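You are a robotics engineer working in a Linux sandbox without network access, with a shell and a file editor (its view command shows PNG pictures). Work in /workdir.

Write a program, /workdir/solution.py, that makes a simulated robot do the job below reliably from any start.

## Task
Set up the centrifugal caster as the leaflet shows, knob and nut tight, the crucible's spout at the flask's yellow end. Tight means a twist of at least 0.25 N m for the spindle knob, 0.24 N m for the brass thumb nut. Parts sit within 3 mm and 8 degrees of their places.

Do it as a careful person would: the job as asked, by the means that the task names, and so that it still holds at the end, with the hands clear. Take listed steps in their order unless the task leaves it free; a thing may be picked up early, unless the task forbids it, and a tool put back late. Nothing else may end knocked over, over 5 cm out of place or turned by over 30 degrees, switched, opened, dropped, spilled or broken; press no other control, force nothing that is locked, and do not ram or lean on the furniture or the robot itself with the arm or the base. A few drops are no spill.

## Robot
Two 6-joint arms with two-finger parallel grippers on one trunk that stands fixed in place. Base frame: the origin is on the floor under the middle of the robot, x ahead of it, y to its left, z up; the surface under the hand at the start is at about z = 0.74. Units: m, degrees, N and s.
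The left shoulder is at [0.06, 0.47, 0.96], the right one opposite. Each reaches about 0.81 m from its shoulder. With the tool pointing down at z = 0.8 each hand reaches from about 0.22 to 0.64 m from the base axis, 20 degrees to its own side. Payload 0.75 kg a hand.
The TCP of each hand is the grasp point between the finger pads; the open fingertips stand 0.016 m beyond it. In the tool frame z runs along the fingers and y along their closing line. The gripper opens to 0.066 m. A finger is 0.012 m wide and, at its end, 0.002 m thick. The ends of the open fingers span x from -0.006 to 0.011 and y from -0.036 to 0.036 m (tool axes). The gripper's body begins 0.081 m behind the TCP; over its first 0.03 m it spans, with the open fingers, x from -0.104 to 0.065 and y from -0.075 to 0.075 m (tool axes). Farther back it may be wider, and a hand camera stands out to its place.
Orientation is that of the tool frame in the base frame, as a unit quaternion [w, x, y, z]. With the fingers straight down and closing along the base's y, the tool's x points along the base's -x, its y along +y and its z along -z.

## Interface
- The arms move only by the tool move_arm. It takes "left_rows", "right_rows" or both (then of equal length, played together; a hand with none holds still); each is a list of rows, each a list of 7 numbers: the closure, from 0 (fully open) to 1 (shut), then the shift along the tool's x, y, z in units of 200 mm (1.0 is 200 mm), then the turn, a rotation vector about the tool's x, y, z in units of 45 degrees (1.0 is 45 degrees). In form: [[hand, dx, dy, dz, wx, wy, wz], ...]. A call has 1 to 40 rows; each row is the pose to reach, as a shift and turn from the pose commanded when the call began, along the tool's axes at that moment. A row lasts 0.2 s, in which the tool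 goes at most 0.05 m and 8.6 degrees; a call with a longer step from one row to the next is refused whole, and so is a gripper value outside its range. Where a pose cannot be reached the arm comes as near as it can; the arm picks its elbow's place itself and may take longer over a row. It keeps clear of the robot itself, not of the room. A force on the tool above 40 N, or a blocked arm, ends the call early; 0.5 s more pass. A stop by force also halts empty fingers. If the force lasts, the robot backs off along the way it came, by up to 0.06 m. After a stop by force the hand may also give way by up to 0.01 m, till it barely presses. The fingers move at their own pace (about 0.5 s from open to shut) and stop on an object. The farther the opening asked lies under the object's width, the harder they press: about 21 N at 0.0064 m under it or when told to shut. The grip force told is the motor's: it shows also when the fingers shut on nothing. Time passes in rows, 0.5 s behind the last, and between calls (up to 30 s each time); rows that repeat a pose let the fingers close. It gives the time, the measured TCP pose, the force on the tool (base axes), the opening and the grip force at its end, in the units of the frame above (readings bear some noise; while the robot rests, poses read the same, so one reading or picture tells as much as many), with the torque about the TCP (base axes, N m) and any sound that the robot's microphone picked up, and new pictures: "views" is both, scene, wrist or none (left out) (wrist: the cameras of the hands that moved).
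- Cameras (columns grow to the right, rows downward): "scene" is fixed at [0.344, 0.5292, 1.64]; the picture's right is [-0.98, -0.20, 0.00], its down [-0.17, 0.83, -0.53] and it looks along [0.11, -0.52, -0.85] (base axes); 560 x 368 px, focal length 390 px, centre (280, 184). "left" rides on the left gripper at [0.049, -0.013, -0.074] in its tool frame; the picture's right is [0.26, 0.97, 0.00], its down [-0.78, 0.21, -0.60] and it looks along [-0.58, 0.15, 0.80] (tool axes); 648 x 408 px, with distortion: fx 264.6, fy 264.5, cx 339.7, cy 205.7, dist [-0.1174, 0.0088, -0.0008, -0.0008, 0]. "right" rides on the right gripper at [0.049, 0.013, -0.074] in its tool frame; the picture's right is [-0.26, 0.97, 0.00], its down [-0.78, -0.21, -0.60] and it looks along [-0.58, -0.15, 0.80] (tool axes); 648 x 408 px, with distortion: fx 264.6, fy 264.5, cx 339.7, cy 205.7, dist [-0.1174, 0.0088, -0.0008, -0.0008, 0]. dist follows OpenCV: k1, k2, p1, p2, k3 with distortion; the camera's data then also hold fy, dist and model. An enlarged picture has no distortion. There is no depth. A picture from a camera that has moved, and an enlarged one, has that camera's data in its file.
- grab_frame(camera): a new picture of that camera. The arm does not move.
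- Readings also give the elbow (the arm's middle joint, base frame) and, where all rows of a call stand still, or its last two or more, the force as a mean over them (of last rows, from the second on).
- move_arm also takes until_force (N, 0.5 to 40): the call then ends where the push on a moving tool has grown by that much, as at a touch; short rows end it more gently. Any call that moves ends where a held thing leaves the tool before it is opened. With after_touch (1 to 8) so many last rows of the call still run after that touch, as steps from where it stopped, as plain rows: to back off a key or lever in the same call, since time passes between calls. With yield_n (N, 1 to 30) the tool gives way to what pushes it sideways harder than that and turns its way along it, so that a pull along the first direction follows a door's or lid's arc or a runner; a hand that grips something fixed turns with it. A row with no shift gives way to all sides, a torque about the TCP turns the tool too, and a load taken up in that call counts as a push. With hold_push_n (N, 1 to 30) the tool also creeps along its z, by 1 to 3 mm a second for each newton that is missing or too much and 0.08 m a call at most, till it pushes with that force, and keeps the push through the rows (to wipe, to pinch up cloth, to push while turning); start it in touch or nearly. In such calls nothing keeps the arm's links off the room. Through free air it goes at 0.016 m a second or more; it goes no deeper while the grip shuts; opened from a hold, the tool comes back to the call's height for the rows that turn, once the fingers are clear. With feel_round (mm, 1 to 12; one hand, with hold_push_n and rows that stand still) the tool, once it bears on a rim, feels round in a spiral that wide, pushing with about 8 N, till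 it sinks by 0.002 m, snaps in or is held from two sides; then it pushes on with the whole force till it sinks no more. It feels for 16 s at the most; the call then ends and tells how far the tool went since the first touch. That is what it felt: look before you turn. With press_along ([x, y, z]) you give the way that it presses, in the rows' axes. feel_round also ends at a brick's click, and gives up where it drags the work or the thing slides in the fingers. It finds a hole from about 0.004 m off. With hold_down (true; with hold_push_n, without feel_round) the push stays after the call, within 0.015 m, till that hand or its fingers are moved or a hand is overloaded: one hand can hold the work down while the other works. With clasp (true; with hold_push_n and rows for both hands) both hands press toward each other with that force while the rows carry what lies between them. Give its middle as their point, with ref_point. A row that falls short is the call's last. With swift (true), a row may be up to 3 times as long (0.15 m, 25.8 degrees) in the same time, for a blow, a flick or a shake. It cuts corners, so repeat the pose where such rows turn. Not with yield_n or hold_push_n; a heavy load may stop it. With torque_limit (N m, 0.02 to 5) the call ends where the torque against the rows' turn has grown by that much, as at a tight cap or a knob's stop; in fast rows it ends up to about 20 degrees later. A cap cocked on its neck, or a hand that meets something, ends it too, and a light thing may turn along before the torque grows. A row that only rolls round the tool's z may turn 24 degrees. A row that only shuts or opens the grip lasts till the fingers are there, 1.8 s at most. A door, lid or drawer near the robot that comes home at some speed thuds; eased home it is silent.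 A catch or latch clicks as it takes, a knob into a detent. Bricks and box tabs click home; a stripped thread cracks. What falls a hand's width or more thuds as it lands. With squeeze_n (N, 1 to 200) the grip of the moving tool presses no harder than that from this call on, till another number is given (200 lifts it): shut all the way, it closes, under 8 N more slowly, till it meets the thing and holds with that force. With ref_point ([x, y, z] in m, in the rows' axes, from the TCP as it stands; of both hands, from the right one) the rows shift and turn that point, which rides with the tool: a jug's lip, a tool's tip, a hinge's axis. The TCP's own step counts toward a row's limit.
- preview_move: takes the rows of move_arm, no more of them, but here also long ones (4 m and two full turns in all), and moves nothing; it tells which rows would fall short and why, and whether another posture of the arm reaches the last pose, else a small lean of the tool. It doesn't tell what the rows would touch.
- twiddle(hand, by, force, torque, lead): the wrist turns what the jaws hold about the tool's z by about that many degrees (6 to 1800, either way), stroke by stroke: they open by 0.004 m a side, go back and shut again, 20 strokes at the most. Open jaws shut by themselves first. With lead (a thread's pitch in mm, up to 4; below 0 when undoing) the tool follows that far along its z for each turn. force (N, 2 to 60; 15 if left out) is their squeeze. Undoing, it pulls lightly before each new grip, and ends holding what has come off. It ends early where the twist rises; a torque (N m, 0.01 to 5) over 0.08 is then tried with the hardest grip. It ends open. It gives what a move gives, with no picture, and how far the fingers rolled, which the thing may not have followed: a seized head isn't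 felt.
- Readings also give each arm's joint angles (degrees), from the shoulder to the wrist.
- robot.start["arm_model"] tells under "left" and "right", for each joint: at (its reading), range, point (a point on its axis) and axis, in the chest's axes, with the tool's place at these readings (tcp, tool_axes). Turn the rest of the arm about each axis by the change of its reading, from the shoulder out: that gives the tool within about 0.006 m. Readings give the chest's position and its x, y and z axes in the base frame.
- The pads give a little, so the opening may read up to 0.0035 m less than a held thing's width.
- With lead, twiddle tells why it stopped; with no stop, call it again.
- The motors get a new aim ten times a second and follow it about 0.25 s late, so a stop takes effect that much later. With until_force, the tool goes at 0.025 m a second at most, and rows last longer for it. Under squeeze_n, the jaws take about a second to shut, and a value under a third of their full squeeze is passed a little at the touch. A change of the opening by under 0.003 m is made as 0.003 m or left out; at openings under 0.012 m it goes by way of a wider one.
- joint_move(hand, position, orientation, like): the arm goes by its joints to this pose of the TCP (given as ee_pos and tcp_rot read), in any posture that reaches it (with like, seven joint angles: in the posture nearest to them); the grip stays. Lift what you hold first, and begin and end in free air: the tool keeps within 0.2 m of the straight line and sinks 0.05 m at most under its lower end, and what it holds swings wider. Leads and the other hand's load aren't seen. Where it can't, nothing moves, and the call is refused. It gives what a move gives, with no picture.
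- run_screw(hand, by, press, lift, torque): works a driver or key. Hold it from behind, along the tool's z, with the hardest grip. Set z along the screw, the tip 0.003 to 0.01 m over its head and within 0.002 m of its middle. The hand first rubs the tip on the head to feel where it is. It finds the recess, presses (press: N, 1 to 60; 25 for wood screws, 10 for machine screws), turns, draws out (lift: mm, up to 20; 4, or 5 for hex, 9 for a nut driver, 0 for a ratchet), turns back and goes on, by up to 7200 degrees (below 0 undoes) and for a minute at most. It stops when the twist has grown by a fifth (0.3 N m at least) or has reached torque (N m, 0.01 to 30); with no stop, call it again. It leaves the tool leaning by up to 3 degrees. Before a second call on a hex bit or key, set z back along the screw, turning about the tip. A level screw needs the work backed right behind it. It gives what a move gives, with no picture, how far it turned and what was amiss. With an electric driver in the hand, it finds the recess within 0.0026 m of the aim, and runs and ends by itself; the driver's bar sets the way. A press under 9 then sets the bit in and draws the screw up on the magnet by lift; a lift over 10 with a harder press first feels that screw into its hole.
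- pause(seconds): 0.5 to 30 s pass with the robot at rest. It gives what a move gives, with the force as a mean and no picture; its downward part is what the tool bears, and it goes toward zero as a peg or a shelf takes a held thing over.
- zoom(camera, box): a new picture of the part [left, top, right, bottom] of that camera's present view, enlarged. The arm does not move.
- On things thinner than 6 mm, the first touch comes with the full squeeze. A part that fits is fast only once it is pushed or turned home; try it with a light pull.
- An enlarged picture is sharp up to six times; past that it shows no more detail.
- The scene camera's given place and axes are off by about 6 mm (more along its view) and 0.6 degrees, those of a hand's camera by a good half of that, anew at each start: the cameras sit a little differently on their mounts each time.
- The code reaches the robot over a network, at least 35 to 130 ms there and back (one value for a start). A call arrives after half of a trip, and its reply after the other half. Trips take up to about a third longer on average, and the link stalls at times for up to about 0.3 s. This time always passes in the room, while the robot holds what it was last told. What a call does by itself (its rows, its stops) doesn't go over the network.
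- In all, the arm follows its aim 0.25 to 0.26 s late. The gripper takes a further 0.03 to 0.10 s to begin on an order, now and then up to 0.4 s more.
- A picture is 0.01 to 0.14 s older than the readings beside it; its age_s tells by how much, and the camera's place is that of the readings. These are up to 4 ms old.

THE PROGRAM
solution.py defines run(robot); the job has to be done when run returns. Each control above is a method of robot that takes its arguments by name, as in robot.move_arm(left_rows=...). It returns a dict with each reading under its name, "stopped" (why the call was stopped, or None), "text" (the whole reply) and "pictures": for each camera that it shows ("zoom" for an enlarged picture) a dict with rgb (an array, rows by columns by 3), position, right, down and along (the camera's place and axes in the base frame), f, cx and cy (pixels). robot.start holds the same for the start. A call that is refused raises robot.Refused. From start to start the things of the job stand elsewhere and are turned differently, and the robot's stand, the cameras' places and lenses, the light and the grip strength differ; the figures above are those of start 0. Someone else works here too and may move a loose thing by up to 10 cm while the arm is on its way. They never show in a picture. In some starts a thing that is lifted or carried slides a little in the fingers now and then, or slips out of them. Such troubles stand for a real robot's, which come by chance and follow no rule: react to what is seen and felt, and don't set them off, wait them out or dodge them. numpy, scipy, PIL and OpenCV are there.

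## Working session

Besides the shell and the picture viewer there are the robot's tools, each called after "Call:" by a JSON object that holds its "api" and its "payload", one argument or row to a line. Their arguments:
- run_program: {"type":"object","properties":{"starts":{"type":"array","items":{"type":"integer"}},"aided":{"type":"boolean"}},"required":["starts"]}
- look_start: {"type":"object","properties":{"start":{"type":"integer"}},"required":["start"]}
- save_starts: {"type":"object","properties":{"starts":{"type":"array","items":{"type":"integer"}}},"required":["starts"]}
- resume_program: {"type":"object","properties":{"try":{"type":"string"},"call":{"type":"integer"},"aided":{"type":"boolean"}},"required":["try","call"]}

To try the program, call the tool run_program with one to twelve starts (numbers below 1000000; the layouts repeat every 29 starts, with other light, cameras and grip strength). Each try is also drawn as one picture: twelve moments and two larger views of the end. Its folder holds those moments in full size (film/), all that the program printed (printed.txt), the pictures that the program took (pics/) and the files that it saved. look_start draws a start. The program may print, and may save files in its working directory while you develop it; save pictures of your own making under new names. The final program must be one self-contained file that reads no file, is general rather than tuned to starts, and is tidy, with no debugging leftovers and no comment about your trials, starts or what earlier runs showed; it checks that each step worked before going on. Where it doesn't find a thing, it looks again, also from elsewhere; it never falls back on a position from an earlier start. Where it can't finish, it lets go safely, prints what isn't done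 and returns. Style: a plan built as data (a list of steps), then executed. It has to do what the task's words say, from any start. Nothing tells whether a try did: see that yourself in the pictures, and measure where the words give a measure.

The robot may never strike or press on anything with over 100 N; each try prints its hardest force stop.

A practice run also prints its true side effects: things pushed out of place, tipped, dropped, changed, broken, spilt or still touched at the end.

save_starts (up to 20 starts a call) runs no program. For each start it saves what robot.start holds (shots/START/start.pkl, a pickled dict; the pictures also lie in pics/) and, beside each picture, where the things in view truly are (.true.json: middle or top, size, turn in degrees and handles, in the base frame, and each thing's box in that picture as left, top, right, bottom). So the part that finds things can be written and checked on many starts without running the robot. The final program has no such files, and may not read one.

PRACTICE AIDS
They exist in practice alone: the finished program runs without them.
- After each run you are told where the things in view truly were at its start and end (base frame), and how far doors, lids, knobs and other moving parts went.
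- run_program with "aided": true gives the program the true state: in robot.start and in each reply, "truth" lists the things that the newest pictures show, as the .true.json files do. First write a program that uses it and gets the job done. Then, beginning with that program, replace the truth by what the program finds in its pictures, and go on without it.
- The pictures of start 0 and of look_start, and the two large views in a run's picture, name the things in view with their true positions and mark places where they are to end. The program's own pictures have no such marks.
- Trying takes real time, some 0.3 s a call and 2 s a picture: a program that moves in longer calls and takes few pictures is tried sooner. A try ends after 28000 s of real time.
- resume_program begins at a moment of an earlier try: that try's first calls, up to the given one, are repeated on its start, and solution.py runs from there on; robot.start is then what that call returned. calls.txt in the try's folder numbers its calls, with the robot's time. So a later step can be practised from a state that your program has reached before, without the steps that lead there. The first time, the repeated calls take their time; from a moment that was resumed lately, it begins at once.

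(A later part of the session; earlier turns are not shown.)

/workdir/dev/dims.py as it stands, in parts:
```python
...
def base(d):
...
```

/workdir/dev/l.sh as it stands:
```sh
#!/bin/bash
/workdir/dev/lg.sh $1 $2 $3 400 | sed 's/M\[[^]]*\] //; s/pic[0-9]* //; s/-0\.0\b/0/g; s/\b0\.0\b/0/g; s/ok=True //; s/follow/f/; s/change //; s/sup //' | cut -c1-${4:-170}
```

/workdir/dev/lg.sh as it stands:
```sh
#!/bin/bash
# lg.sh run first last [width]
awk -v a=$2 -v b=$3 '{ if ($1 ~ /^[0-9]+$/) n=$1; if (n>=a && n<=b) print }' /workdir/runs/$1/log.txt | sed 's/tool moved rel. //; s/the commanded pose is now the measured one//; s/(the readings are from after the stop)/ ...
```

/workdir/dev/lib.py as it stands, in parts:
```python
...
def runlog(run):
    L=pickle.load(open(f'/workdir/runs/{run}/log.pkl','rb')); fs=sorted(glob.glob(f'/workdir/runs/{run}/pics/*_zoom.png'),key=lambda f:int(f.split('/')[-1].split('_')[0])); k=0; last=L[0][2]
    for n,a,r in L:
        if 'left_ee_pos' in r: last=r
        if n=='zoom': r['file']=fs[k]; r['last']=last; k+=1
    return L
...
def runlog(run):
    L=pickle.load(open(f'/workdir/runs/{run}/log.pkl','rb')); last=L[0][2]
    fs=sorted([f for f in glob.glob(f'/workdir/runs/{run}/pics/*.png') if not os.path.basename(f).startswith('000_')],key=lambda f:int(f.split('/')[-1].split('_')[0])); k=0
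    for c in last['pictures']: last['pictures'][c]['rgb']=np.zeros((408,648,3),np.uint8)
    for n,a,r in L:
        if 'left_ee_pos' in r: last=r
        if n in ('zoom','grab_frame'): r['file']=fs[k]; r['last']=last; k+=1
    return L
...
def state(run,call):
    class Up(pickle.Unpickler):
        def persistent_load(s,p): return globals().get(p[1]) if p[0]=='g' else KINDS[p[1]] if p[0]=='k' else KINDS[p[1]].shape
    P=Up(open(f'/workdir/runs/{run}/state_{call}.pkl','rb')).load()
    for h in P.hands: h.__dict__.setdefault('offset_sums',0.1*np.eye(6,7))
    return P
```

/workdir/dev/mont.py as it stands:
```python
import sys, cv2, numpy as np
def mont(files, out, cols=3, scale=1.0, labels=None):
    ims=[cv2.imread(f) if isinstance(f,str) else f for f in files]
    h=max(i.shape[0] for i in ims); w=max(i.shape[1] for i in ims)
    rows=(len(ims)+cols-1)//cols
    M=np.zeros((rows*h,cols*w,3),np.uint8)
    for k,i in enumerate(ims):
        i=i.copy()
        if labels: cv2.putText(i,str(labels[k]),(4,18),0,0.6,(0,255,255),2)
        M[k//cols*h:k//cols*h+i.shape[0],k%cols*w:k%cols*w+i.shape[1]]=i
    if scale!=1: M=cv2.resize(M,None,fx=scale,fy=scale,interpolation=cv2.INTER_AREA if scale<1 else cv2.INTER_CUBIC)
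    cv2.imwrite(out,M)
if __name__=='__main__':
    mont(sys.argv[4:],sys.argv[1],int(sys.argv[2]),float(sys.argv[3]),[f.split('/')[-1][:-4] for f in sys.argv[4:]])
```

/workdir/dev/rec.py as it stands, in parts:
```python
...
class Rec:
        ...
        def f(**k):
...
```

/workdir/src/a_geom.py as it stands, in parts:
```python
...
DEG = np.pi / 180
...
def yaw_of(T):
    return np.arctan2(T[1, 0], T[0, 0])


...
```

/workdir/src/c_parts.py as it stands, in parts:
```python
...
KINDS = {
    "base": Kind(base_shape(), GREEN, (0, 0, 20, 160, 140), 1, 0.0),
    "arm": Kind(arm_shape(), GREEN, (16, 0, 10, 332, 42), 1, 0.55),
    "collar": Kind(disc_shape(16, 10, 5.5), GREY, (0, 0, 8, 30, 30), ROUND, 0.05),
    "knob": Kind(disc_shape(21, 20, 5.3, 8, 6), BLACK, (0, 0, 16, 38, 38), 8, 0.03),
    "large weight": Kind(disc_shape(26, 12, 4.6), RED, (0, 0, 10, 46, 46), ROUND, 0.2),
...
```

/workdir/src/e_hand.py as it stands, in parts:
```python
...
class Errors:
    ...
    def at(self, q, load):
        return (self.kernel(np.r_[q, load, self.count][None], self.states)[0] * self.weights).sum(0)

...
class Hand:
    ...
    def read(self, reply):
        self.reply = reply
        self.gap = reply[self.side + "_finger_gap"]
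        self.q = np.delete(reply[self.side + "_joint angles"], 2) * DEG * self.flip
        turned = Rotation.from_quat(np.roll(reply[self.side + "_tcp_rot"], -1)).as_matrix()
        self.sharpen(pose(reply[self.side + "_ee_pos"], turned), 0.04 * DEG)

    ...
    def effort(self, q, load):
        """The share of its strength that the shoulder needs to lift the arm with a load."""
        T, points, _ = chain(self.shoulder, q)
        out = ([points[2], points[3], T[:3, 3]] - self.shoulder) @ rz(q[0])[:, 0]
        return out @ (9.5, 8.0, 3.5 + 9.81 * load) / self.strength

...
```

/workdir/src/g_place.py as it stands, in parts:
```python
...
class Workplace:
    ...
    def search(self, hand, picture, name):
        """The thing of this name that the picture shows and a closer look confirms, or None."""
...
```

View /workdir/dev/a.png

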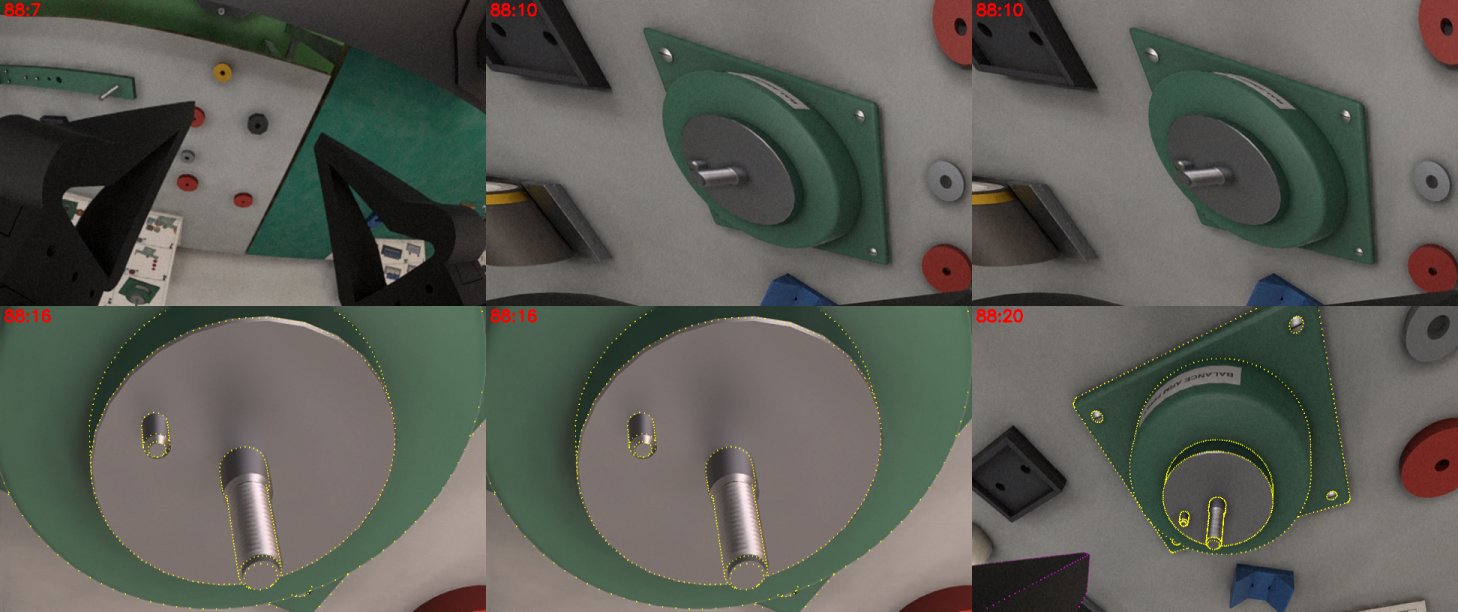

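```bash
cd /workdir/dev && cat > t69.py <<'E'
from lib import *
import re,sys
for d in sorted(sum([glob.glob(f'/workdir/runs/{a}*') for a in sys.argv[1:]],[])):
    run=d.split('/')[-1]; cs=sorted(int(f.split('_')[-1][:-4]) for f in glob.glob(d+'/state_*.pkl'))
    P=state(run,cs[0]); Q=state(run,cs[-1]); L=runlog(run)
    ya=[t['yaw'] for n,a,r in L[-60:] for t in r.get('truth',[]) if t['name']=='caster arm']
    txt=open(d+'/log.txt').read().split('\n'); mv=[]
    for i,l in enumerate(txt):
        if l.startswith('TAKE'):
            for s in txt[i+1:i+8]:
                m=re.search(r'ok=(\w+).*rel\. \((\S+) (\S+) ',s)
                if m: mv.append(np.hypot(float(m.group(2)),float(m.group(3))) if m.group(1)=='True' else 99); break
    print(run,'yaw %.1f'%(yaw_of(P.base.T)/DEG),'true',ya[-1:],'waist',[round(h.errors.at(h.errors.states[-1,:6],0)[0]/DEG,1) for h in Q.hands],'first-look errors',np.sort(mv)[::-1][:5].round())
E
python3 t69.py 034 035; cat ../src/d_fit.py | sed -n 1,175p
```

```text
034_start69 yaw -90.4 true [-90.0] waist [np.float64(-0.6), np.float64(0.1)] first-look errors [14.  8.  7.  7.  6.]
034_start71 yaw -87.9 true [-90.0] waist [np.float64(0.9), np.float64(1.1)] first-look errors [19.  7.  7.  5.  4.]
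034_start72 yaw -90.2 true [-90.0] waist [np.float64(0.4), np.float64(-0.7)] first-look errors [99. 99. 11. 10.  9.]
034_start73 yaw -90.7 true [-90.0] waist [np.float64(-0.1), np.float64(-1.9)] first-look errors [99.  7.  4.  3.  3.]
034_start74 yaw -92.4 true [-89.0] waist [np.float64(-0.7), np.float64(-2.3)] first-look errors [9. 5. 5. 5. 4.]
034_start75 yaw -88.2 true [-89.0] waist [np.float64(0.3), np.float64(1.6)] first-look errors [99. 99.  9.  6.  5.]
034_start76 yaw -89.8 true [-90.0] waist [np.float64(0.9), np.float64(0.4)] first-look errors [99.  6.  5.  5.  5.]
034_start77 yaw -90.1 true [-92.0] waist [np.float64(-0.6), np.float64(-0.2)] first-look errors [6. 5. 5. 4. 3.]
034_start78 yaw -85.2 true [-90.0] waist [np.float64(2.0), np.float64(2.4)] first-look errors [99. 15.  9.  7.  6.]
034_start79 yaw -91.3 true [-89.0] waist [np.float64(-1.4), np.float64(-1.1)] first-look errors [6. 5. 5. 5. 4.]
034_start80 yaw -92.9 true [-90.0] waist [np.float64(-0.7), np.float64(-1.5)] first-look errors [6. 5. 4. 3. 3.]
034_start81 yaw -91.1 true [-90.0] waist [np.float64(-1.6), np.float64(-1.7)] first-look errors [4. 3. 3. 3. 3.]
035_start77 yaw -90.2 true [-91.0] waist [np.float64(-0.6), np.float64(-0.3)] first-look errors [7. 4. 4. 3. 3.]
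035_start82 yaw -95.6 true [-90.0] waist [np.float64(-4.4), np.float64(-3.6)] first-look errors [9. 8. 7. 7. 5.]
035_start83 yaw -93.5 true [-90.0] waist [np.float64(-2.4), np.float64(-2.5)] first-look errors [99. 11.  5.  5.  5.]
035_start84 yaw -89.2 true [-90.0] waist [np.float64(1.1), np.float64(-0.7)] first-look errors [6. 5. 5. 4. 4.]
035_start85 yaw -92.3 true [-90.0] waist [np.float64(-1.6), np.float64(-3.5)] first-look errors [99.  6.  4.  4.  4.]
035_start86 yaw -88.4 true [-90.0] waist [np.float64(1.2), np.float64(2.4)] first-look errors [14.  6.  4.  3.  3.]
035_start87 yaw -88.9 true [-89.0] waist [np.float64(1.4), np.float64(0.2)] first-look errors [99.  7.  5.  5.  4.]
035_start88 yaw -94.6 true [-90.0] waist [np.float64(-3.1), np.float64(-4.3)] first-look errors [99. 99. 99. 99. 99.]
035_start89 yaw -91.4 true [-89.0] waist [np.float64(-1.1), np.float64(-2.6)] first-look errors [4. 3. 3. 2. 2.]
035_start90 yaw -91.8 true [155.0] waist [np.float64(-0.7), np.float64(-2.4)] first-look errors [2. 1. 1.]
035_start91 yaw -91.1 true [-90.0] waist [np.float64(-0.8), np.float64(-1.5)] first-look errors [7. 4. 3. 3. 2.]
035_start97 yaw -91.5 true [-23.0] waist [np.float64(-0.8), np.float64(-1.5)] first-look errors [9. 6. 0. 0.]
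# ------------------------------------------------------------------ fitting shapes to pictures

class Body:
    """A shape with its pose, in the room or, if held, in the tool frame."""

    def __init__(self, name, T, held=False, shape=None):
        self.name, self.kind, self.T, self.held = name, KINDS.get(name), T, held
        self.shape = shape or self.kind.shape
        self.support, self.seen, self.spread, self.sliding = 0.0, 0, (None, None), False

    @property
    def load(self):
        return self.kind.mass * (0.35 if self.sliding else 1)

    def extent(self):
        """The points of its skin in the room, and the box around them."""
        if self.spread[0] is not self.T or self.spread[1] is not self.shape:
            skin = apply(self.T, self.shape.skin)
            self.spread = self.T, self.shape, skin, skin.min(0), skin.max(0)
        return self.spread[2:]


class Picture:
    """A picture without distortion; `mount` is its camera's pose on whatever carries it."""

    def __init__(self, data, mount=None):
        self.rgb, self.f, self.centre = data["rgb"], data["f"], np.array([data["cx"], data["cy"]]) - 0.5
        self.valid = np.ones(self.rgb.shape[:2], np.uint8)
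        if data.get("dist") is not None:
            lens = np.array([[self.f, 0, self.centre[0]], [0, data["fy"], self.centre[1]], [0, 0, 1]])
            size = (int(self.rgb.shape[1] * 1.2), int(self.rgb.shape[0] * 1.2))
            self.centre = self.centre * 1.2
            flat = np.array([[self.f, 0, self.centre[0]], [0, self.f, self.centre[1]], [0, 0, 1]])
            maps = cv2.initUndistortRectifyMap(lens, np.array(data["dist"], float), None, flat, size, cv2.CV_32FC1)
            self.rgb = cv2.remap(self.rgb, *maps, cv2.INTER_CUBIC, borderMode=cv2.BORDER_REPLICATE)
            self.valid = cv2.remap(self.valid, *maps, cv2.INTER_NEAREST)
        self.size = np.array(self.rgb.shape[1::-1])
        self.mount = np.eye(4) if mount is None else mount
        self.tone = np.log(self.rgb.astype(np.float32) + 25)
        self.blurs, self.ridges = {}, {}

    def project(self, points):
        return points[..., :2] / np.maximum(points[..., 2:], 0.005) * self.f + self.centre

    def shows(self, uv, border=3):
        inside = ((uv > border) & (uv < self.size - 1 - border)).all(-1)
        at = np.where(inside[..., None], uv, 0).astype(int)
        return inside & (self.valid[at[..., 1], at[..., 0]] > 0)

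    def blurred(self, sigma):
        if sigma not in self.blurs:
            self.blurs[sigma] = cv2.GaussianBlur(self.tone, (0, 0), sigma)
        return self.blurs[sigma]

    def edges_across(self, uv, normal, stride, count):
        """The three clearest edges on a short line through each point: offsets and strengths."""
        image = self.blurred(0.7 * stride)
        line = uv[:, None] + (np.arange(-count - 2, count + 3) * stride)[:, None] * normal[:, None]
        side = normal[:, None, ::-1] * [-1, 1] * (1 + 0.5 * stride)
        profile = sum(cv2.remap(image, (line + k * side).astype(np.float32), None, cv2.INTER_LINEAR,
                                borderMode=cv2.BORDER_REPLICATE) for k in (-1, 0, 1)) / 3
        slope = norm(profile[:, 2:] - profile[:, :-2])
        floor = max(0.012, 3.5 * np.percentile(slope, 30))
        a, b, c = slope[:, :-2], slope[:, 1:-1], slope[:, 2:]
        peaks = np.where((b > a) & (b >= c) & (b > floor), b, 0)
        offsets = (np.arange(-count, count + 1) + 0.5 * (c - a) / np.maximum(2 * b - a - c, 1e-6)) * stride
        best = np.argsort(-peaks, 1)[:, :3]
        peaks = np.take_along_axis(peaks, best, 1)
        return np.where(peaks > 0, np.take_along_axis(offsets, best, 1), 0), peaks ** 2 / (peaks ** 2 + (2.5 * floor) ** 2)

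    def edge_maps(self, shrink):
        """Of the picture made smaller: how much of an edge each pixel is, in eight directions."""
        if shrink not in self.ridges:
            small = cv2.resize(self.tone, None, fx=1 / shrink, fy=1 / shrink, interpolation=cv2.INTER_AREA)
            gx, gy = cv2.Sobel(small, -1, 1, 0, scale=0.25), cv2.Sobel(small, -1, 0, 1, scale=0.25)
            xx, yy, xy = (gx * gx).sum(2), (gy * gy).sum(2), (gx * gy).sum(2)
            self.ridges[shrink] = [
                cv2.GaussianBlur((((xx - yy) * np.cos(a) + 2 * xy * np.sin(a)) / (xx + yy + 0.01))
                                 .astype(np.float32).clip(-0.3), (0, 0), 0.8) for a in np.arange(8) * np.pi / 4]
        return self.ridges[shrink]


def camera_pose(data):
    axes = np.column_stack([data["right"], data["down"], data["along"]])
    return pose(data["position"], Rotation.from_matrix(axes).as_matrix())


def in_camera(picture, carrier, body):
    return inv(picture.mount) @ (body.T if body.held else inv(carrier) @ body.T)


def outline(picture, carrier, body, others=(), most=500):
    """The edge points of a body that the picture shows, with their pixels and normals there."""
    C = in_camera(picture, carrier, body)
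    eye = inv(C)[:3, 3]
    edges = body.shape.facing(eye)
    points = apply(C, edges[:, :3])
    edges = edges[(points[:, 2] > 0.02) & picture.shows(picture.project(points))]
    edges = edges[~body.shape.hides(eye, edges[:, :3], -0.15 * MM)]
    for other in others:
        if other is not body and len(edges):
            back = inv(in_camera(picture, carrier, other))
            edges = edges[~other.shape.hides(back[:3, 3], apply(back @ C, edges[:, :3]), 0.8 * MM)]
    edges = edges[np.linspace(0, len(edges), min(most, len(edges)), endpoint=False).astype(int)]
    uv = picture.project(apply(C, edges[:, :3]))
    along = unit(picture.project(apply(C, edges[:, :3] + 0.1 * MM * edges[:, 3:])) - uv)
    return edges[:, :3], uv, along[:, ::-1] * [-1, 1]


def best_shift(picture, uv, normal, reach, shrink):
    """The shift within `reach` pixels that lays an outline best on the picture's edges, and its score."""
    maps = picture.edge_maps(shrink)
    r = int(np.ceil(reach / shrink))
    rows, columns = maps[0].shape
    score = np.zeros((2 * r + 1, 2 * r + 1), np.float32)
    bins = np.round(np.arctan2(normal[:, 1], normal[:, 0]) * 8 / np.pi).astype(int) % 8
    for (u, v), k in zip(np.round((uv + 0.5) / shrink - 0.5).astype(int).tolist(), bins):
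        u0, u1, v0, v1 = max(u - r, 0), min(u + r + 1, columns), max(v - r, 0), min(v + r + 1, rows)
        score[v0 - v + r:v1 - v + r, u0 - u + r:u1 - u + r] += maps[k][v0:v1, u0:u1]
    v, u = np.unravel_index(score.argmax(), score.shape)
    return np.array([u - r, v - r], float) * shrink, score.max() / max(len(uv), 1)


def fit(pictures, carrier, play, free, screens=(), reach=8.0, start=None):
    """Move bodies, and the carrier of the camera, till their edges lie on those of the pictures.

    `free` maps each body, and `play` the carrier, to how far it may be off along and about its own
    axes. `screens` only hide things. Gives the carrier's pose and the covariance of all the poses.
    """
    bodies = list(free)
    expected = [carrier] + [body.T for body in bodies]
    carrier = carrier if start is None else start
    stiffness = 1 / np.maximum(np.concatenate([play] + list(free.values())), 1e-6) ** 2
    stages = [reach / 2.5 ** k for k in range(4) if reach / 2.5 ** k > 4.5] + [4.0]
    for span in stages:
        stride = max(1, round(span / 7))
        found = []
        for picture in pictures:
            for k, body in enumerate(bodies):
                points, uv, normal = outline(picture, carrier, body, bodies + list(screens))
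                if len(points):
                    offsets, strength = picture.edges_across(uv, normal, stride, int(np.ceil(span / stride)))
                    found.append((picture, k, points, normal, (uv * normal).sum(1)[:, None] + offsets, strength))
        for width in np.geomspace(0.6 * span, max(0.7, 0.15 * span), 7):
            poses = [carrier] + [body.T for body in bodies]
            matrix = np.diag(stiffness)
            vector = stiffness * np.concatenate([between(T, E) for T, E in zip(poses, expected)])
            tally = np.zeros((len(bodies), 2))
            for picture, k, points, normal, targets, strength in found:
                C = in_camera(picture, carrier, bodies[k])
                X = apply(C, points)
                miss = targets - (picture.project(X) * normal).sum(1)[:, None]
                share = strength * np.exp(-0.5 * (miss / width) ** 2)
                share *= strength / (share.sum(1, keepdims=True) + 0.15) / (1.5 * width) ** 2
                slope = np.c_[normal, -(normal * X[:, :2]).sum(1) / X[:, 2]] * picture.f / X[:, 2:]
                own, tool = slope @ C[:3, :3], slope @ picture.mount[:3, :3].T * (not bodies[k].held)
                J = np.c_[-tool, np.cross(tool, apply(picture.mount, X)), own, np.cross(points, own)]
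                at = np.r_[0:6, 6 * k + 6:6 * k + 12]
                matrix[np.ix_(at, at)] += J.T @ (J * share.sum(1)[:, None])
                vector[at] += J.T @ (share * miss).sum(1)
                tally[k] += ((abs(miss) < 1.5) & (strength > 0)).any(1).sum(), len(points)
            change = np.linalg.solve(matrix, vector).reshape(-1, 6)
            carrier = carrier @ step(change[0])
            for body, x in zip(bodies, change[1:]):
                body.T = body.T @ step(x)
    for body, (hits, count) in zip(bodies, tally):
        body.support, body.seen = hits / max(count, 1), int(count)
    return carrier, np.linalg.inv(matrix)


def slack(shift=0.0, lift=0.0, tilt=0.0, spin=0.0):
    """How far a pose may be off: mm across and along its z, degrees across and about its z."""
    return np.array([shift * MM, shift * MM, lift * MM, tilt * DEG, tilt * DEG, spin * DEG])
```

```bash
cd /workdir && dev/l.sh 035_start87 607 640 170 | grep -v "^  6[23]. r flask"; echo; dev/l.sh 035_start89 193 203 150; echo; dev/l.sh 035_start89 380 390 170; echo; dev/l.sh 035_start86 666 679 150
```

```text
  607 r f 4 to (676.0 -203.1 806.3) miss (0.2 2.7 3.0)(0.1 -0.2 -0.2) F(-9.4 -5.8 0.5) gap 65.9/0.1
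  608 r flask 0.77/345 (-0.3 1.4 -0.2)(-0.1 0 0.1)
  609 r f 3 to (676.3 -204.5 786.3) miss (-0.5 0.7 -0.7)(0.2 0.2 -0.1) F(-5.7 -2.9 -0.6) gap 65.9/0
  610 r flask 0.77/334 (-0.1 0.2 0)(-0.1 -0.1 0.1)
  611 r f 2 to (676.6 -204.6 782.3) miss (0.2 1.0 0.2)(0.2 -0.2 0.2) F(2.4 2.2 0.1) gap 65.9/0
  612 r grip 0 F(7.2 4.3 0.3) gap 49.0/32.9
  613 r f 3 to (676.5 -203.8 803.9) miss (-1.2 -0.3 -2.6)(0.1 0 -0.1) F(11.0 5.9 -3.0) gap 49.0/32.6
  614 r held flask 0.79/380 (0.1 0.2 0.2)(0.5 0.2 -0.1) at (678.8 -201.6 765.5) tilt 0.5 true [[0.684, -0.2, 0.79] y-126.0 t90 z[0.765, 0.816]]
  615 r f 2 to (675.1 -204.1 836.1) miss (-4.2 -2.0 -21.9)(-0.7 1.3 -0.1) F(0.2 0.4 -6.8) gap 49.0/32.8
fit the flask: the right hand was held up
== RECOVER: call 615 t=1040.6
  616 l grip 60 F(-0.3 0.5 1.1) gap 59.5/0
  617 JUMP
  618 r f 1 to (671.8 -206.6 822.1) miss (0.8 0.6 -2.7)(0.1 0 -0.1) F(10.7 6.1 -3.6) gap 49.0/32.8
  619 r f 6 to (678.2 -206.7 802.1) miss (-0.8 0.7 -2.7)(-0.1 0.2 0) F(2.6 0.6 -4.2) gap 49.0/32.8
  620 r held flask 0.82/380 (-0.1 -0.2 -0.1)(0.5 0 -0.3) at (680.7 -203.4 763.2) tilt 0.9 true [[0.686, -0.202, 0.788] y-125.0 t90 z[0.763, 0.814]]
  621 r f 5 to (678.1 -206.7 780.0) miss (-0.3 0.8 2.2)(0.1 -0.2 0.1) F(-9.5 -5.1 -2.8) gap 49.0/33.3
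  622 r grip 60 F(1.8 0.7 -1.1) gap 60.2/0.2
  623 r f 3 to (679.3 -205.6 815.3) miss (1.2 0.9 5.3)(0.3 -0.2 -0.2) F(-9.4 -4.5 0.1) gap 60.2/0.1
TAKE flask r cost 3.7 w50 lean 22 cant 22 slant 0 at (681.3 -202.8 745.9) to (500.0 -275.0 740.0)
  625 r grip 66 F(-5.4 -3.0 0) gap 65.9/0.1
  626 r f 5 to (678.2 -205.4 842.3) miss (1.3 0.3 6.8)(0.3 -0.4 -0.3) F(-12.1 -6.4 -0.2) gap 65.9/0.1
  628 r f 5 to (678.2 -204.4 806.3) miss (-2.5 -0.1 -3.0)(-0.1 0.4 -0.1) F(-5.7 -2.5 -0.6) gap 65.9/0
  630 r f 2 to (678.3 -205.7 786.3) miss (-0.4 2.0 0.8)(0.1 -0.1 0) F(3.5 1.7 -0.4) gap 65.9/0
  632 r f 2 to (678.4 -206.4 782.3) miss (0.9 1.8 2.2)(0.3 -0.4 0.3) F(-10.8 -6.2 1.3) gap 65.9/0
  633 r f 1 to (678.4 -206.4 782.3) miss (0.7 0.8 -0.1)(-0.1 -0.2 0.4) F(4.9 3.3 0) gap 65.6/0.1
  634 r grip 0 F(7.2 3.1 -0.3) gap 49.3/32.9
  635 r f 3 to (678.9 -206.1 803.7) miss (-1.5 -2.6 -3.4)(-0.2 0.2 0) F(8.9 4.5 -3.0) gap 49.3/33.0
  636 r held flask 0.81/380 (0.2 0.1 0.2)(0.9 0 -0.1) at (680.1 -206.1 764.1) tilt 1.2 true [[0.686, -0.205, 0.789] y-126.0 t90 z[0.761, 0.818]]
  637 r f 2 to (677.5 -208.9 836.0) miss (-3.2 -4.1 -18.4)(-0.5 1.4 0.1) F(8.5 4.9 -6.5) gap 49.3/33.3
fit the flask: the right hand was held up
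== RECOVER: call 637 t=1071.4
  638 l grip 66 F(0.1 -0.6 1.6) gap 65.6/0
  639 JUMP
  640 r f 1 to (675.1 -213.5 822.0) miss (-1.5 0.3 -4.0)(0.1 0.3 0.3) F(11.5 4.9 -4.3) gap 49.3/33.1

  193 l knob 0.94/189 (-0.3 0.1 0.1)(0 0 0)
  194 l f 2 to (494.4 -0.3 859.8) miss (0 -0.2 1.8)(-0.1 0 -0.1) F(-3.1 4.7 -1.1) gap 58.0/0
  195 l knob 0.95/189 (0 -0.1 0.3)(0 0 0)
  196 l f 2 to (494.5 -0.1 855.8) miss (-0.3 0.7 -2.8)(0.4 0.2 0.1) F(-6.0 8.5 -1.8) gap 58.0/0.1
  197 l f 1 to (494.5 -0.1 855.8) miss (-0.7 0.4 -5.0)(0.3 0.3 -0.1) F(-0.2 0 -1.2) gap 58.0/0
  198 l f 3 to (494.5 -0.1 857.3) miss (0.2 0.1 4.5)(-0.3 -0.3 0.1) F(5.3 -8.6 0.6) gap 58.0/0
  199 l f 3 to (494.5 -0.1 855.8) miss (0.1 -0.4 5.6)(-0.4 -0.3 0.1) F(-7.8 11.2 -1.0) gap 58.0/0
  200 l f 3 to (494.5 -0.1 854.3) miss (-0.3 -0.2 -4.3)(0.1 0.1 -0.2) F(6.9 -11.9 0.5) gap 58.0/0.2
tighten the knob: the fingers do not get to the knob
== RECOVER: call 200 t=349.1
  201 l grip 66 F(7.4 -12.3 -1.1) gap 66.1/0
  202 l f 6 to (493.7 0 907.6) miss (-0.4 -0.4 -3.9)(0.1 0.2 -0.1) F(8.3 -12.9 1.1) gap 66.1/0.1
  203 r grip 66 F(2.0 0.7 2.5) gap 65.8/0.1

  380 l large weight 0.99/180 (0 0.2 0)(0 0 0)
  381 l f 2 to (631.4 128.2 762.8) miss (1.8 -0.9 -0.1)(0 -0.3 0.1) F(6.3 -4.3 -1.5) gap 65.8/0
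  382 l large weight 0.97/180 (0.1 -0.1 0.1)(0 0 0)
  383 l f 2 to (631.4 128.2 758.8) miss (0.6 -0.3 1.2)(0 -0.1 0.2) F(7.0 -4.1 -1.4) gap 65.8/0
  384 l grip 0 F(12.2 -7.1 1.7) gap 51.3/33.0
  385 l f 3 to (632.6 127.5 781.9) miss (0.4 0.1 1.0)(-0.1 -0.2 -0.1) F(0.2 0.7 -3.5) gap 51.3/33.2
  386 l held large weight 0.91/170 (-0.9 -0.1 0.4)(0 0 0) at (633.2 127.4 762.8) tilt 0.1 true [[0.503, 0.126, 0.82] y150.0 t0 z[0.814, 0.826]] [[0.637, 0.136, 0.769] y3.
  387 l f 5 to (632.8 127.7 862.8) miss (1.7 -1.1 8.3)(-0.5 -0.6 -0.1) F(-13.2 7.4 -4.4) gap 51.3/32.7
   STOPPED move_arm stopped in row 6 (left hand): the force on the tool passed its limit at 40 N ; 
  388 l f 9 to (495.8 123.2 916.7) miss (84.5 13.9 -109.7)(3.8 5.6 9.2) F(-11.2 5.9 -0.7) gap 51.3/33.2
fit the large weight: the left arm stopped: stopped in row 6 (left hand): the force on the tool passed its limit at 40 N ; 
== RECOVER: call 388 t=690.2
  389 l f 6 to (580.3 137.0 867.0) miss (3.2 -2.4 13.6)(-0.7 -1.6 -0.3) F(-8.1 5.5 -3.9) gap 51.3/33.1
  390 JUMP

  666 l f 4 to (319.3 -91.9 794.6) miss (-0.1 0.5 -0.5)(0.2 0 -0.1) F(2.8 -9.3 -0.9) gap 55.4/0.1
  667 l crucible 0.74/235 (0.5 -0.4 0.2)(-0.1 0.4 0.2)
  668 l f 2 to (318.4 -91.5 774.6) miss (0.1 0.6 -3.8)(0.2 0.1 0.1) F(-1.7 5.4 -1.4) gap 55.4/0
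  669 l f 1 to (318.4 -91.5 774.6) miss (-0.6 1.3 -4.5)(0.1 0.2 -0.2) F(0 1.5 -1.9) gap 55.4/0
  670 l f 1 to (318.4 -91.5 776.1) miss (0.1 1.7 -3.7)(0.2 0 0.1) F(4.3 -13.1 -2.3) gap 55.4/0.1
  671 l crucible 0.73/234 (0.3 0.4 -0.4)(0 0.3 0)
  672 l f 1 to (318.0 -91.8 770.6) miss (0.9 -0.7 4.6)(-0.2 0.1 0.2) F(-4.0 10.9 -0.1) gap 55.4/0
  673 l f 2 to (318.0 -91.8 770.6) miss (-0.2 0.2 -2.6)(0 0.1 0.2) F(3.6 -9.8 -0.9) gap 55.4/0.1
  674 l f 2 to (318.0 -91.8 771.9) miss (-0.6 1.9 -4.1)(0.6 0.2 0.1) F(1.5 -6.0 -2.3) gap 55.4/0
  675 l f 2 to (318.0 -91.8 773.3) miss (-0.1 0 -0.6)(0 -0.1 -0.2) F(2.7 -6.2 -1.3) gap 55.4/0.1
  676 l f 1 to (318.0 -91.8 772.3) miss (0.4 -3.2 7.0)(-0.7 -0.1 0.2) F(-0.2 1.7 0.1) gap 55.4/0
fit the crucible: the fingers do not get to the crucible
== RECOVER: call 676 t=1178.5
  677 l grip 66 F(3.0 -9.4 0.5) gap 65.5/0
  678 l f 7 to (318.2 -94.7 837.6) miss (-1.9 1.0 -4.5)(0.3 0 -0.2) F(0.1 0.2 -2.1) gap 65.5/0.1
TAKE crucible l cost 2.5 w38 lean 24 cant 0 slant 0 at (316.3 -91.9 740.0) to (511.2 95.3 822.7)
  679 l grip 56 F(-2.4 10.0 -1.4) gap 55.4/0.1
```

```bash
cd /workdir/dev && python3 - <<'E'
from lib import *
L=runlog('035_start89')
for k in (386,387,388,389):
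    n,a,r=L[k]; print(k,n,r['time'],r.get('left_ee_pos'),r.get('left_joint angles'),r.get('left_wrist_force'))
    if n=='move_arm' and k in (387,388): print((np.array(a['left_rows'])[:,1:]*np.r_[[200]*3,[45]*3]).round(1))
print(L[388][2]['text'][:900])
E
cd ..; dev/l.sh 035_start89 372 379 170; dev/l.sh 035_start89 389 394 170; cat runs/035_start89/printed.txt
```

```text
  372 l grip 62 F(7.0 -6.2 0.3) gap 61.8/0.1
  373 l f 5 to (502.3 118.8 857.2) miss (0 0.6 0.9)(-0.1 -0.3 -0.1) F(6.9 -5.9 0.2) gap 61.8/0
  374 l arm 0.93/197 (-0.8 0.3 0.1)(0.3 -0.3 0.1)
  375 l large weight 0.88/137 (-0.2 -0.8 0)(0 -0.8 0)
  INSPECT large weight miss (-0.9 0.6 0.3)(-0.1 0.4 0.1) 0.88 true [[0.503, 0.126, 0.82] y150.0 t0 z[0.814, 0.826]] [[0.636, 0.137, 0.746] y3.0 t0 z[0.74, 0.752]]
== DONE fit large weight: call 375 t=671.9
TAKE large weight l cost 1.3 w52 lean 24 cant 0 slant 0 at (631.6 129.4 740.0) to (499.0 120.9 826.2)
  376 l grip 66 F(1.4 -1.0 -0.8) gap 65.8/0.1
  377 l f 14 to (630.9 129.9 818.7) miss (0.4 1.9 -2.2)(0.2 -0.1 0.2) F(5.1 -2.9 -0.7) gap 65.8/0.1
  378 l large weight 0.98/182 (-0.3 1.2 -1.2)(0 0.1 0)
  379 l f 4 to (631.4 128.3 782.8) miss (-0.3 1.2 -0.7)(0 0.2 0.1) F(-8.1 5.8 -1.1) gap 65.8/0.1
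  389 l f 6 to (580.3 137.0 867.0) miss (3.2 -2.4 13.6)(-0.7 -1.6 -0.3) F(-8.1 5.5 -3.9) gap 51.3/33.1
  390 JUMP
  391 l f 1 to (583.9 134.7 881.7) miss (0 0 0.2)(0 0 0) F(-1.5 0.7 -3.0) gap 51.3/33.0
  392 l f 13 to (539.9 225.4 779.9) miss (0.1 1.5 0.9)(0.1 0 0.1) F(-3.9 2.1 -1.5) gap 51.3/33.3
  393 l held large weight 0.96/170 (0.1 0 0)(0.1 0.1 0) at (540.1 226.5 760.7) tilt 0.1 true [[0.503, 0.125, 0.82] y159.0 t0 z[0.814, 0.826]] [[0.541, 0.231, 0.766] y-39.
  394 l f 6 to (539.9 225.4 758.0) miss (1.6 -0.6 2.4)(-0.2 -0.5 0.2) F(1.9 -0.9 -0.1) gap 51.3/32.5
[200] tighten knob: the fingers do not get to the knob
[388] fit large weight: the left arm stopped: stopped in row 6 (left hand): the force on the tool passed its limit
steps 16/16 calls 752 pics 233 t=1296 real 2767 cpu 81Traceback (most recent call last):
  File "<stdin>", line 4, in <module>
KeyError: 'time'
```

```bash
cd /workdir/dev && python3 - <<'E'
from lib import *
L=runlog('035_start89')
for k in (385,387,388,389):
    n,a,r=L[k]; print(k,n,r['time'],r.get('left_ee_pos'),r.get('left_joint angles'),r.get('left_wrist_force'))
    if n=='move_arm' and k in (387,388): print((np.array(a['left_rows'])[:,1:]*np.r_[[200]*3,[45]*3]).round(1))
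print(L[388][2]['text'][:900])
E
```

```text
385 move_arm 686.3 [0.6356, 0.1352, 0.7848] [30.4, 61.9, 0.0, 44.2, -0.7, 48.8, -2.5] [0.2, 0.7, -3.5]
387 move_arm 688.5 [0.6374, 0.1344, 0.8726] [30.3, 55.9, 0.0, 39.2, -0.6, 59.0, -2.6] [-13.2, 7.4, -4.4]
[[-20.3   1.6 -30.4  -0.1  -1.8   0. ]
 [-26.8   2.1 -45.1  -0.1  -1.8  -0. ]
 [-33.3   2.6 -59.7  -0.2  -1.8  -0.1]
 [-39.7   3.1 -74.3  -0.2  -1.8  -0.1]
 [-46.2   3.7 -88.9  -0.2  -1.9  -0.2]
 [-46.2   3.7 -88.9  -0.2  -1.9  -0.2]
 [-35.    2.9 -72.7  -0.1  -0.2  -0.1]]
388 move_arm 690.2 [0.583, 0.1428, 0.8083] [31.8, 51.4, 0.0, 58.7, 0.8, 51.4, -5.2] [-11.2, 5.9, -0.7]
[[  12.3   -1.1   16.4   -0.     1.8   -0. ]
 [  12.3   -1.1   16.4   -0.     1.8   -0. ]
 [  10.7  -18.   -27.4    1.3   -0.8    2.6]
 [  26.6  -34.1  -45.7    2.4   -0.8    4.9]
 [  42.3  -50.1  -64.3    3.6   -0.8    7.2]
 [  58.1  -66.   -83.1    4.7   -0.8    9.5]
 [  74.   -81.9 -102.2    5.8   -0.8   11.8]
 [  74.   -81.9 -102.2    5.8   -0.8   11.8]
 [  74.   -81.9 -102.2    5.8   -0.8   11.8]
 [  74.   -81.9 -102.2    5.8   -0.8   11.8]
 [  76.9  -80.6  -94.     5.7    0.1   11.6]]
389 move_arm 692.7 [0.5864, 0.1406, 0.8815] [31.9, 46.0, 0.0, 54.9, 0.5, 58.9, -5.2] [-8.1, 5.5, -3.9]
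time: 690.2
left_ee_pos: [0.583, 0.1428, 0.8083]
left_tcp_rot: [0.155, 0.31, 0.937, -0.043]
left_wrist_force: [-11.2, 5.9, -0.7]
left_ft_torque: [-0.08, -0.1, 0.04]
left_finger_gap: 0.0513
left_gripper_force: 33.2
left_joint angles: [31.8, 51.4, 0.0, 58.7, 0.8, 51.4, -5.2]
left_elbow: [0.2911, 0.327, 1.1011]
right_ee_pos: [0.2957, -0.4224, 1.0585]
right_tcp_rot: [0.013, -0.031, 0.999, -0.022]
right_wrist_force: [0.4, -0.1, 0.0]
right_ft_torque: [0.0, 0.0, 0.0]
right_finger_gap: 0.0658
right_gripper_force: 0.1
right_joint angles: [13.7, -23.0, 0.0, 113.3, -2.8, 88.9, 10.2]
right_elbow: [-0.0009, -0.485, 1.2591]
left joints allow a turn about the tool's z of: [170.0, -180.0]
chest position: [-0.0001, -0.0, 0.9599]
chest axes: [[1.0, 0.0, 0.0], [0.0, 1.0, 0.0], [0.0, 0.0, 1.0]]
stops so far: 1, the hardest at 40 N
stopped in row 6 (left hand): the force on the tool passed its limit at 40 N 
```

```bash
cd /workdir && dev/l.sh 035_start87 600 606 170; dev/l.sh 035_start87 641 680 170 | grep -v "r flask\|grip"; cd dev; cat > t70.py <<'E'
# shoulder shortfall at the end of lifting follows, against effort
from lib import *
import re,sys
rows=[]
for d in sorted(sum([glob.glob(f'/workdir/runs/{a}*') for a in sys.argv[1:]],[])):
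    run=d.split('/')[-1]; L=runlog(run); cs=sorted(int(f.split('_')[-1][:-4]) for f in glob.glob(d+'/state_*.pkl')); P=state(run,cs[0]); part=None
    for l in open(d+'/log.txt'):
        m=re.match(r'TAKE (.*?) [lr] cost',l)
        if m: part=m.group(1)
        m=re.match(r'\s+(\d+) ([lr]) follow (\d+) to \((\S+) (\S+) (\S+)\) miss \((\S+) (\S+) (\S+)\)\(.*gap (\S+)/(\S+)',l)
        if m:
            c=int(m.group(1)); h=P.hands[m.group(2)=='r']; q=np.delete(L[c][2][h.side+'_joint angles'],2)*DEG*h.flip
            load=KINDS[part].mass if part and float(m.group(11))>5 else 0
            rows.append((h.effort(q,load),float(m.group(9)),run,c,part,load,m.group(3)))
for r in sorted(rows):
    if r[1]<-9: print('%.2f'%r[0],*r[1:])
e=np.array([r[:2] for r in rows])
for a in np.arange(0.8,1.1,0.02): s=(e[:,0]>=a)&(e[:,0]<a+.02); print('%.2f'%a,s.sum(),(e[s,1]<-9).sum())
E
python3 t70.py 033 034 035
```

```text
  600 r grip 48 F(10.7 7.0 0.1) gap 48.3/0.1
  601 r f 5 to (548.9 -22.0 881.0) miss (1.4 0.9 -0.6)(0.1 -0.1 -0.2) F(9.1 8.0 0.3) gap 48.3/0
  602 r arm 0.65/500 (0 0.6 0.2)(-0.2 -0.1 0)
  603 r crucible 0.80/249 (-0.6 -0.1 -0.8)(0.2 -0.1 0.1)
  INSPECT crucible miss (-0.1 0.5 0.9)(0 -0.4 -0.1) 0.80 true [[0.557, -0.021, 0.84] y-89.0 t0 z[0.822, 0.858]]
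== DONE fit crucible: call 603 t=1016.5
TAKE flask r cost 3.7 w50 lean 22 cant 22 slant 0 at (682.0 -203.8 746.0) to (500.0 -275.0 740.0)
  604 r grip 66 F(-0.3 -0.3 -1.8) gap 65.9/0.1
  605 r f 33 to (679.0 -206.5 842.3) miss (0.7 -1.9 4.1)(0.4 -0.2 -0.1) F(-10.7 -4.0 -1.4) gap 65.9/0
  606 r flask 0.72/348 (2.2 -3.3 -1.1)(0.7 0.9 0)
  641 r f 6 to (678.9 -207.2 802.0) miss (0.1 -0.3 -3.6)(0 0 0) F(9.7 6.4 -3.3) gap 49.3/33.0
  642 r held flask 0.82/380 (0 -0.1 0)(0.3 0 -0.1) at (681.8 -204.2 762.4) tilt 0.3 true [[0.687, -0.203, 0.787] y-125.0 t90 z[0.759, 0.816]]
  643 r f 5 to (678.9 -207.3 780.0) miss (2.6 1.8 6.9)(0.1 -0.5 0) F(-11.6 -6.4 -1.9) gap 49.3/33.2
  645 r f 4 to (682.4 -205.3 818.3) miss (0.3 0.2 0.6)(0 -0.1 0) F(10.7 7.0 -1.1) gap 60.2/0.1
TAKE flask r cost 3.7 w50 lean 22 cant 22 slant 0 at (682.5 -203.9 745.9) to (500.0 -275.0 740.0)
  648 r f 5 to (679.4 -206.5 842.3) miss (0.6 1.1 -0.1)(0.1 0.1 -0.2) F(-6.5 -2.5 -1.4) gap 65.9/0.1
  650 r f 4 to (679.6 -205.4 806.3) miss (-0.3 1.5 3.1)(0.1 -0.1 0.1) F(-5.1 -3.4 -0.5) gap 65.9/0.1
  652 r f 3 to (680.0 -206.4 786.3) miss (-0.3 -1.3 1.1)(-0.2 0 -0.2) F(-3.4 -1.2 0.2) gap 65.9/0
  654 r f 2 to (680.1 -206.9 782.3) miss (0.8 0.6 1.0)(0 -0.1 -0.1) F(-9.0 -3.7 0) gap 65.9/0
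  656 r f 3 to (681.5 -207.5 805.2) miss (1.3 1.1 -2.6)(0.1 0 0.2) F(10.4 6.4 -4.0) gap 49.0/32.4
  657 r held flask 0.80/375 (0.5 0 3.9)(1.1 -1.0 -0.4) at (686.7 -202.0 762.0) tilt 1.6 true [[0.692, -0.201, 0.787] y-126.0 t91 z[0.756, 0.818]]
  658 r f 2 to (682.8 -206.4 840.5) miss (-6.0 -3.9 -36.2)(-1.2 2.5 0.2) F(11.1 4.8 -9.4) gap 49.0/32.4
fit the flask: the right hand was held up
== RECOVER: call 658 t=1100.9
   STOPPED move_arm stopped in row 9 (right hand): the arm was blocked; 
  659 r f 7 to (676.7 -210.2 864.3) miss (-6.9 -3.4 -46.9)(-1.8 3.4 0.2) F(-7.4 -4.5 -2.3) gap 49.0/32.2
fit the flask: the right arm stopped: stopped in row 9 (right hand): the arm was blocked; 
== RECOVER: call 659 t=1103.3
  660 JUMP
  661 r f 1 to (670.3 -213.5 826.5) miss (-0.4 -0.2 -4.6)(0 0.1 0) F(12.8 7.0 -3.6) gap 49.0/32.6
  662 r f 7 to (678.3 -209.3 806.5) miss (0.1 -1.1 -2.2)(-0.2 0.2 0) F(-4.2 -2.2 -4.3) gap 49.0/32.1
  663 r held flask 0.78/375 (0 0 0)(0.1 0 0) at (681.8 -205.2 763.6) tilt 0.4 true [[0.687, -0.204, 0.789] y-125.0 t90 z[0.759, 0.819]]
  664 r f 5 to (678.3 -209.3 784.5) miss (0.4 0.6 1.8)(0.1 0 -0.1) F(-4.3 -1.9 -0.5) gap 49.0/31.7
  666 r f 4 to (679.9 -207.5 817.7) miss (0.7 0.3 2.1)(0 -0.2 0) F(8.9 4.9 -1.9) gap 60.2/0
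TAKE flask r cost 3.7 w50 lean 22 cant 22 slant 0 at (681.7 -202.6 746.0) to (500.0 -275.0 740.0)
  669 r f 5 to (678.6 -205.3 842.3) miss (0.1 0.4 3.8)(-0.1 0 0.1) F(-8.5 -4.6 -1.4) gap 65.9/0
  671 r f 4 to (678.7 -204.2 806.3) miss (-1.0 -0.5 -0.8)(-0.1 0.2 0) F(-0.6 -0.4 -1.5) gap 65.9/0.1
  673 r f 2 to (679.1 -205.5 786.3) miss (0.9 -0.8 1.9)(-0.1 0.1 0) F(2.3 1.2 -1.6) gap 65.9/0.1
  675 r f 2 to (679.4 -206.0 782.4) miss (2.4 1.8 6.1)(0.5 -0.3 -0.1) F(-11.0 -6.1 0.8) gap 65.9/0.1
  676 r f 3 to (679.4 -206.0 782.4) miss (3.0 1.5 5.7)(0.4 -0.7 0) F(3.6 3.3 0.7) gap 65.9/0.1
  677 r f 3 to (679.4 -206.0 780.9) miss (0.9 0.4 1.1)(0 -0.3 0.3) F(-6.8 -3.0 4.2) gap 65.9/0
  679 r f 3 to (680.5 -205.9 803.9) miss (0.5 0.7 -3.3)(0.1 -0.2 0.2) F(9.4 5.6 -2.4) gap 49.0/32.9
  680 r held flask 0.81/380 (-0.1 0.1 0.4)(0.8 0 -0.4) at (683.6 -202.0 764.2) tilt 0.8 true [[0.689, -0.201, 0.789] y-125.0 t90 z[0.759, 0.82]]
0.59 -9.7 033_start70 187 arm 0 25
0.59 -10.7 033_start70 290 arm 0 24
0.60 -10.6 033_start70 292 arm 0 4
0.77 -12.1 034_start72 409 small weight 0 21
0.78 -9.7 034_start72 412 small weight 0 4
0.78 -9.3 035_start90 399 arm 0 5
0.79 -11.7 035_start90 494 arm 0 5
0.80 -9.4 035_start90 300 arm 0 5
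0.80 -10.6 035_start90 760 arm 0 5
0.80 -10.9 035_start90 193 arm 0 5
0.80 -10.9 035_start90 201 arm 0 5
0.80 -10.7 035_start90 288 arm 0 5
0.81 -10.3 034_start81 190 knob 0 4
0.82 -13.8 035_start97 325 arm 0 5
0.82 -10.3 035_start97 321 arm 0 5
0.82 -10.0 034_start69 341 knob 0 1
0.83 -9.9 035_start97 661 arm 0 5
0.83 -10.2 035_start97 226 arm 0 5
0.83 -9.8 035_start97 313 arm 0 5
0.84 -10.0 033_start70 55 small weight 0.12 3
0.85 -9.4 035_start88 92 cradle 0.05 3
0.87 -109.7 035_start89 388 large weight 0.2 9
0.92 -21.9 035_start87 615 flask 0.2 2
0.92 -18.4 035_start87 637 flask 0.2 2
0.93 -46.9 035_start87 659 flask 0.2 7
0.93 -36.2 035_start87 658 flask 0.2 2
0.80 515 9
0.82 292 4
0.84 177 1
0.86 94 1
0.88 53 0
0.90 31 0
0.92 34 4
0.94 17 0
0.96 12 0
0.98 15 0
1.00 18 0
1.02 26 0
1.04 19 0
1.06 21 0
1.08 23 0
1.10 15 0
```

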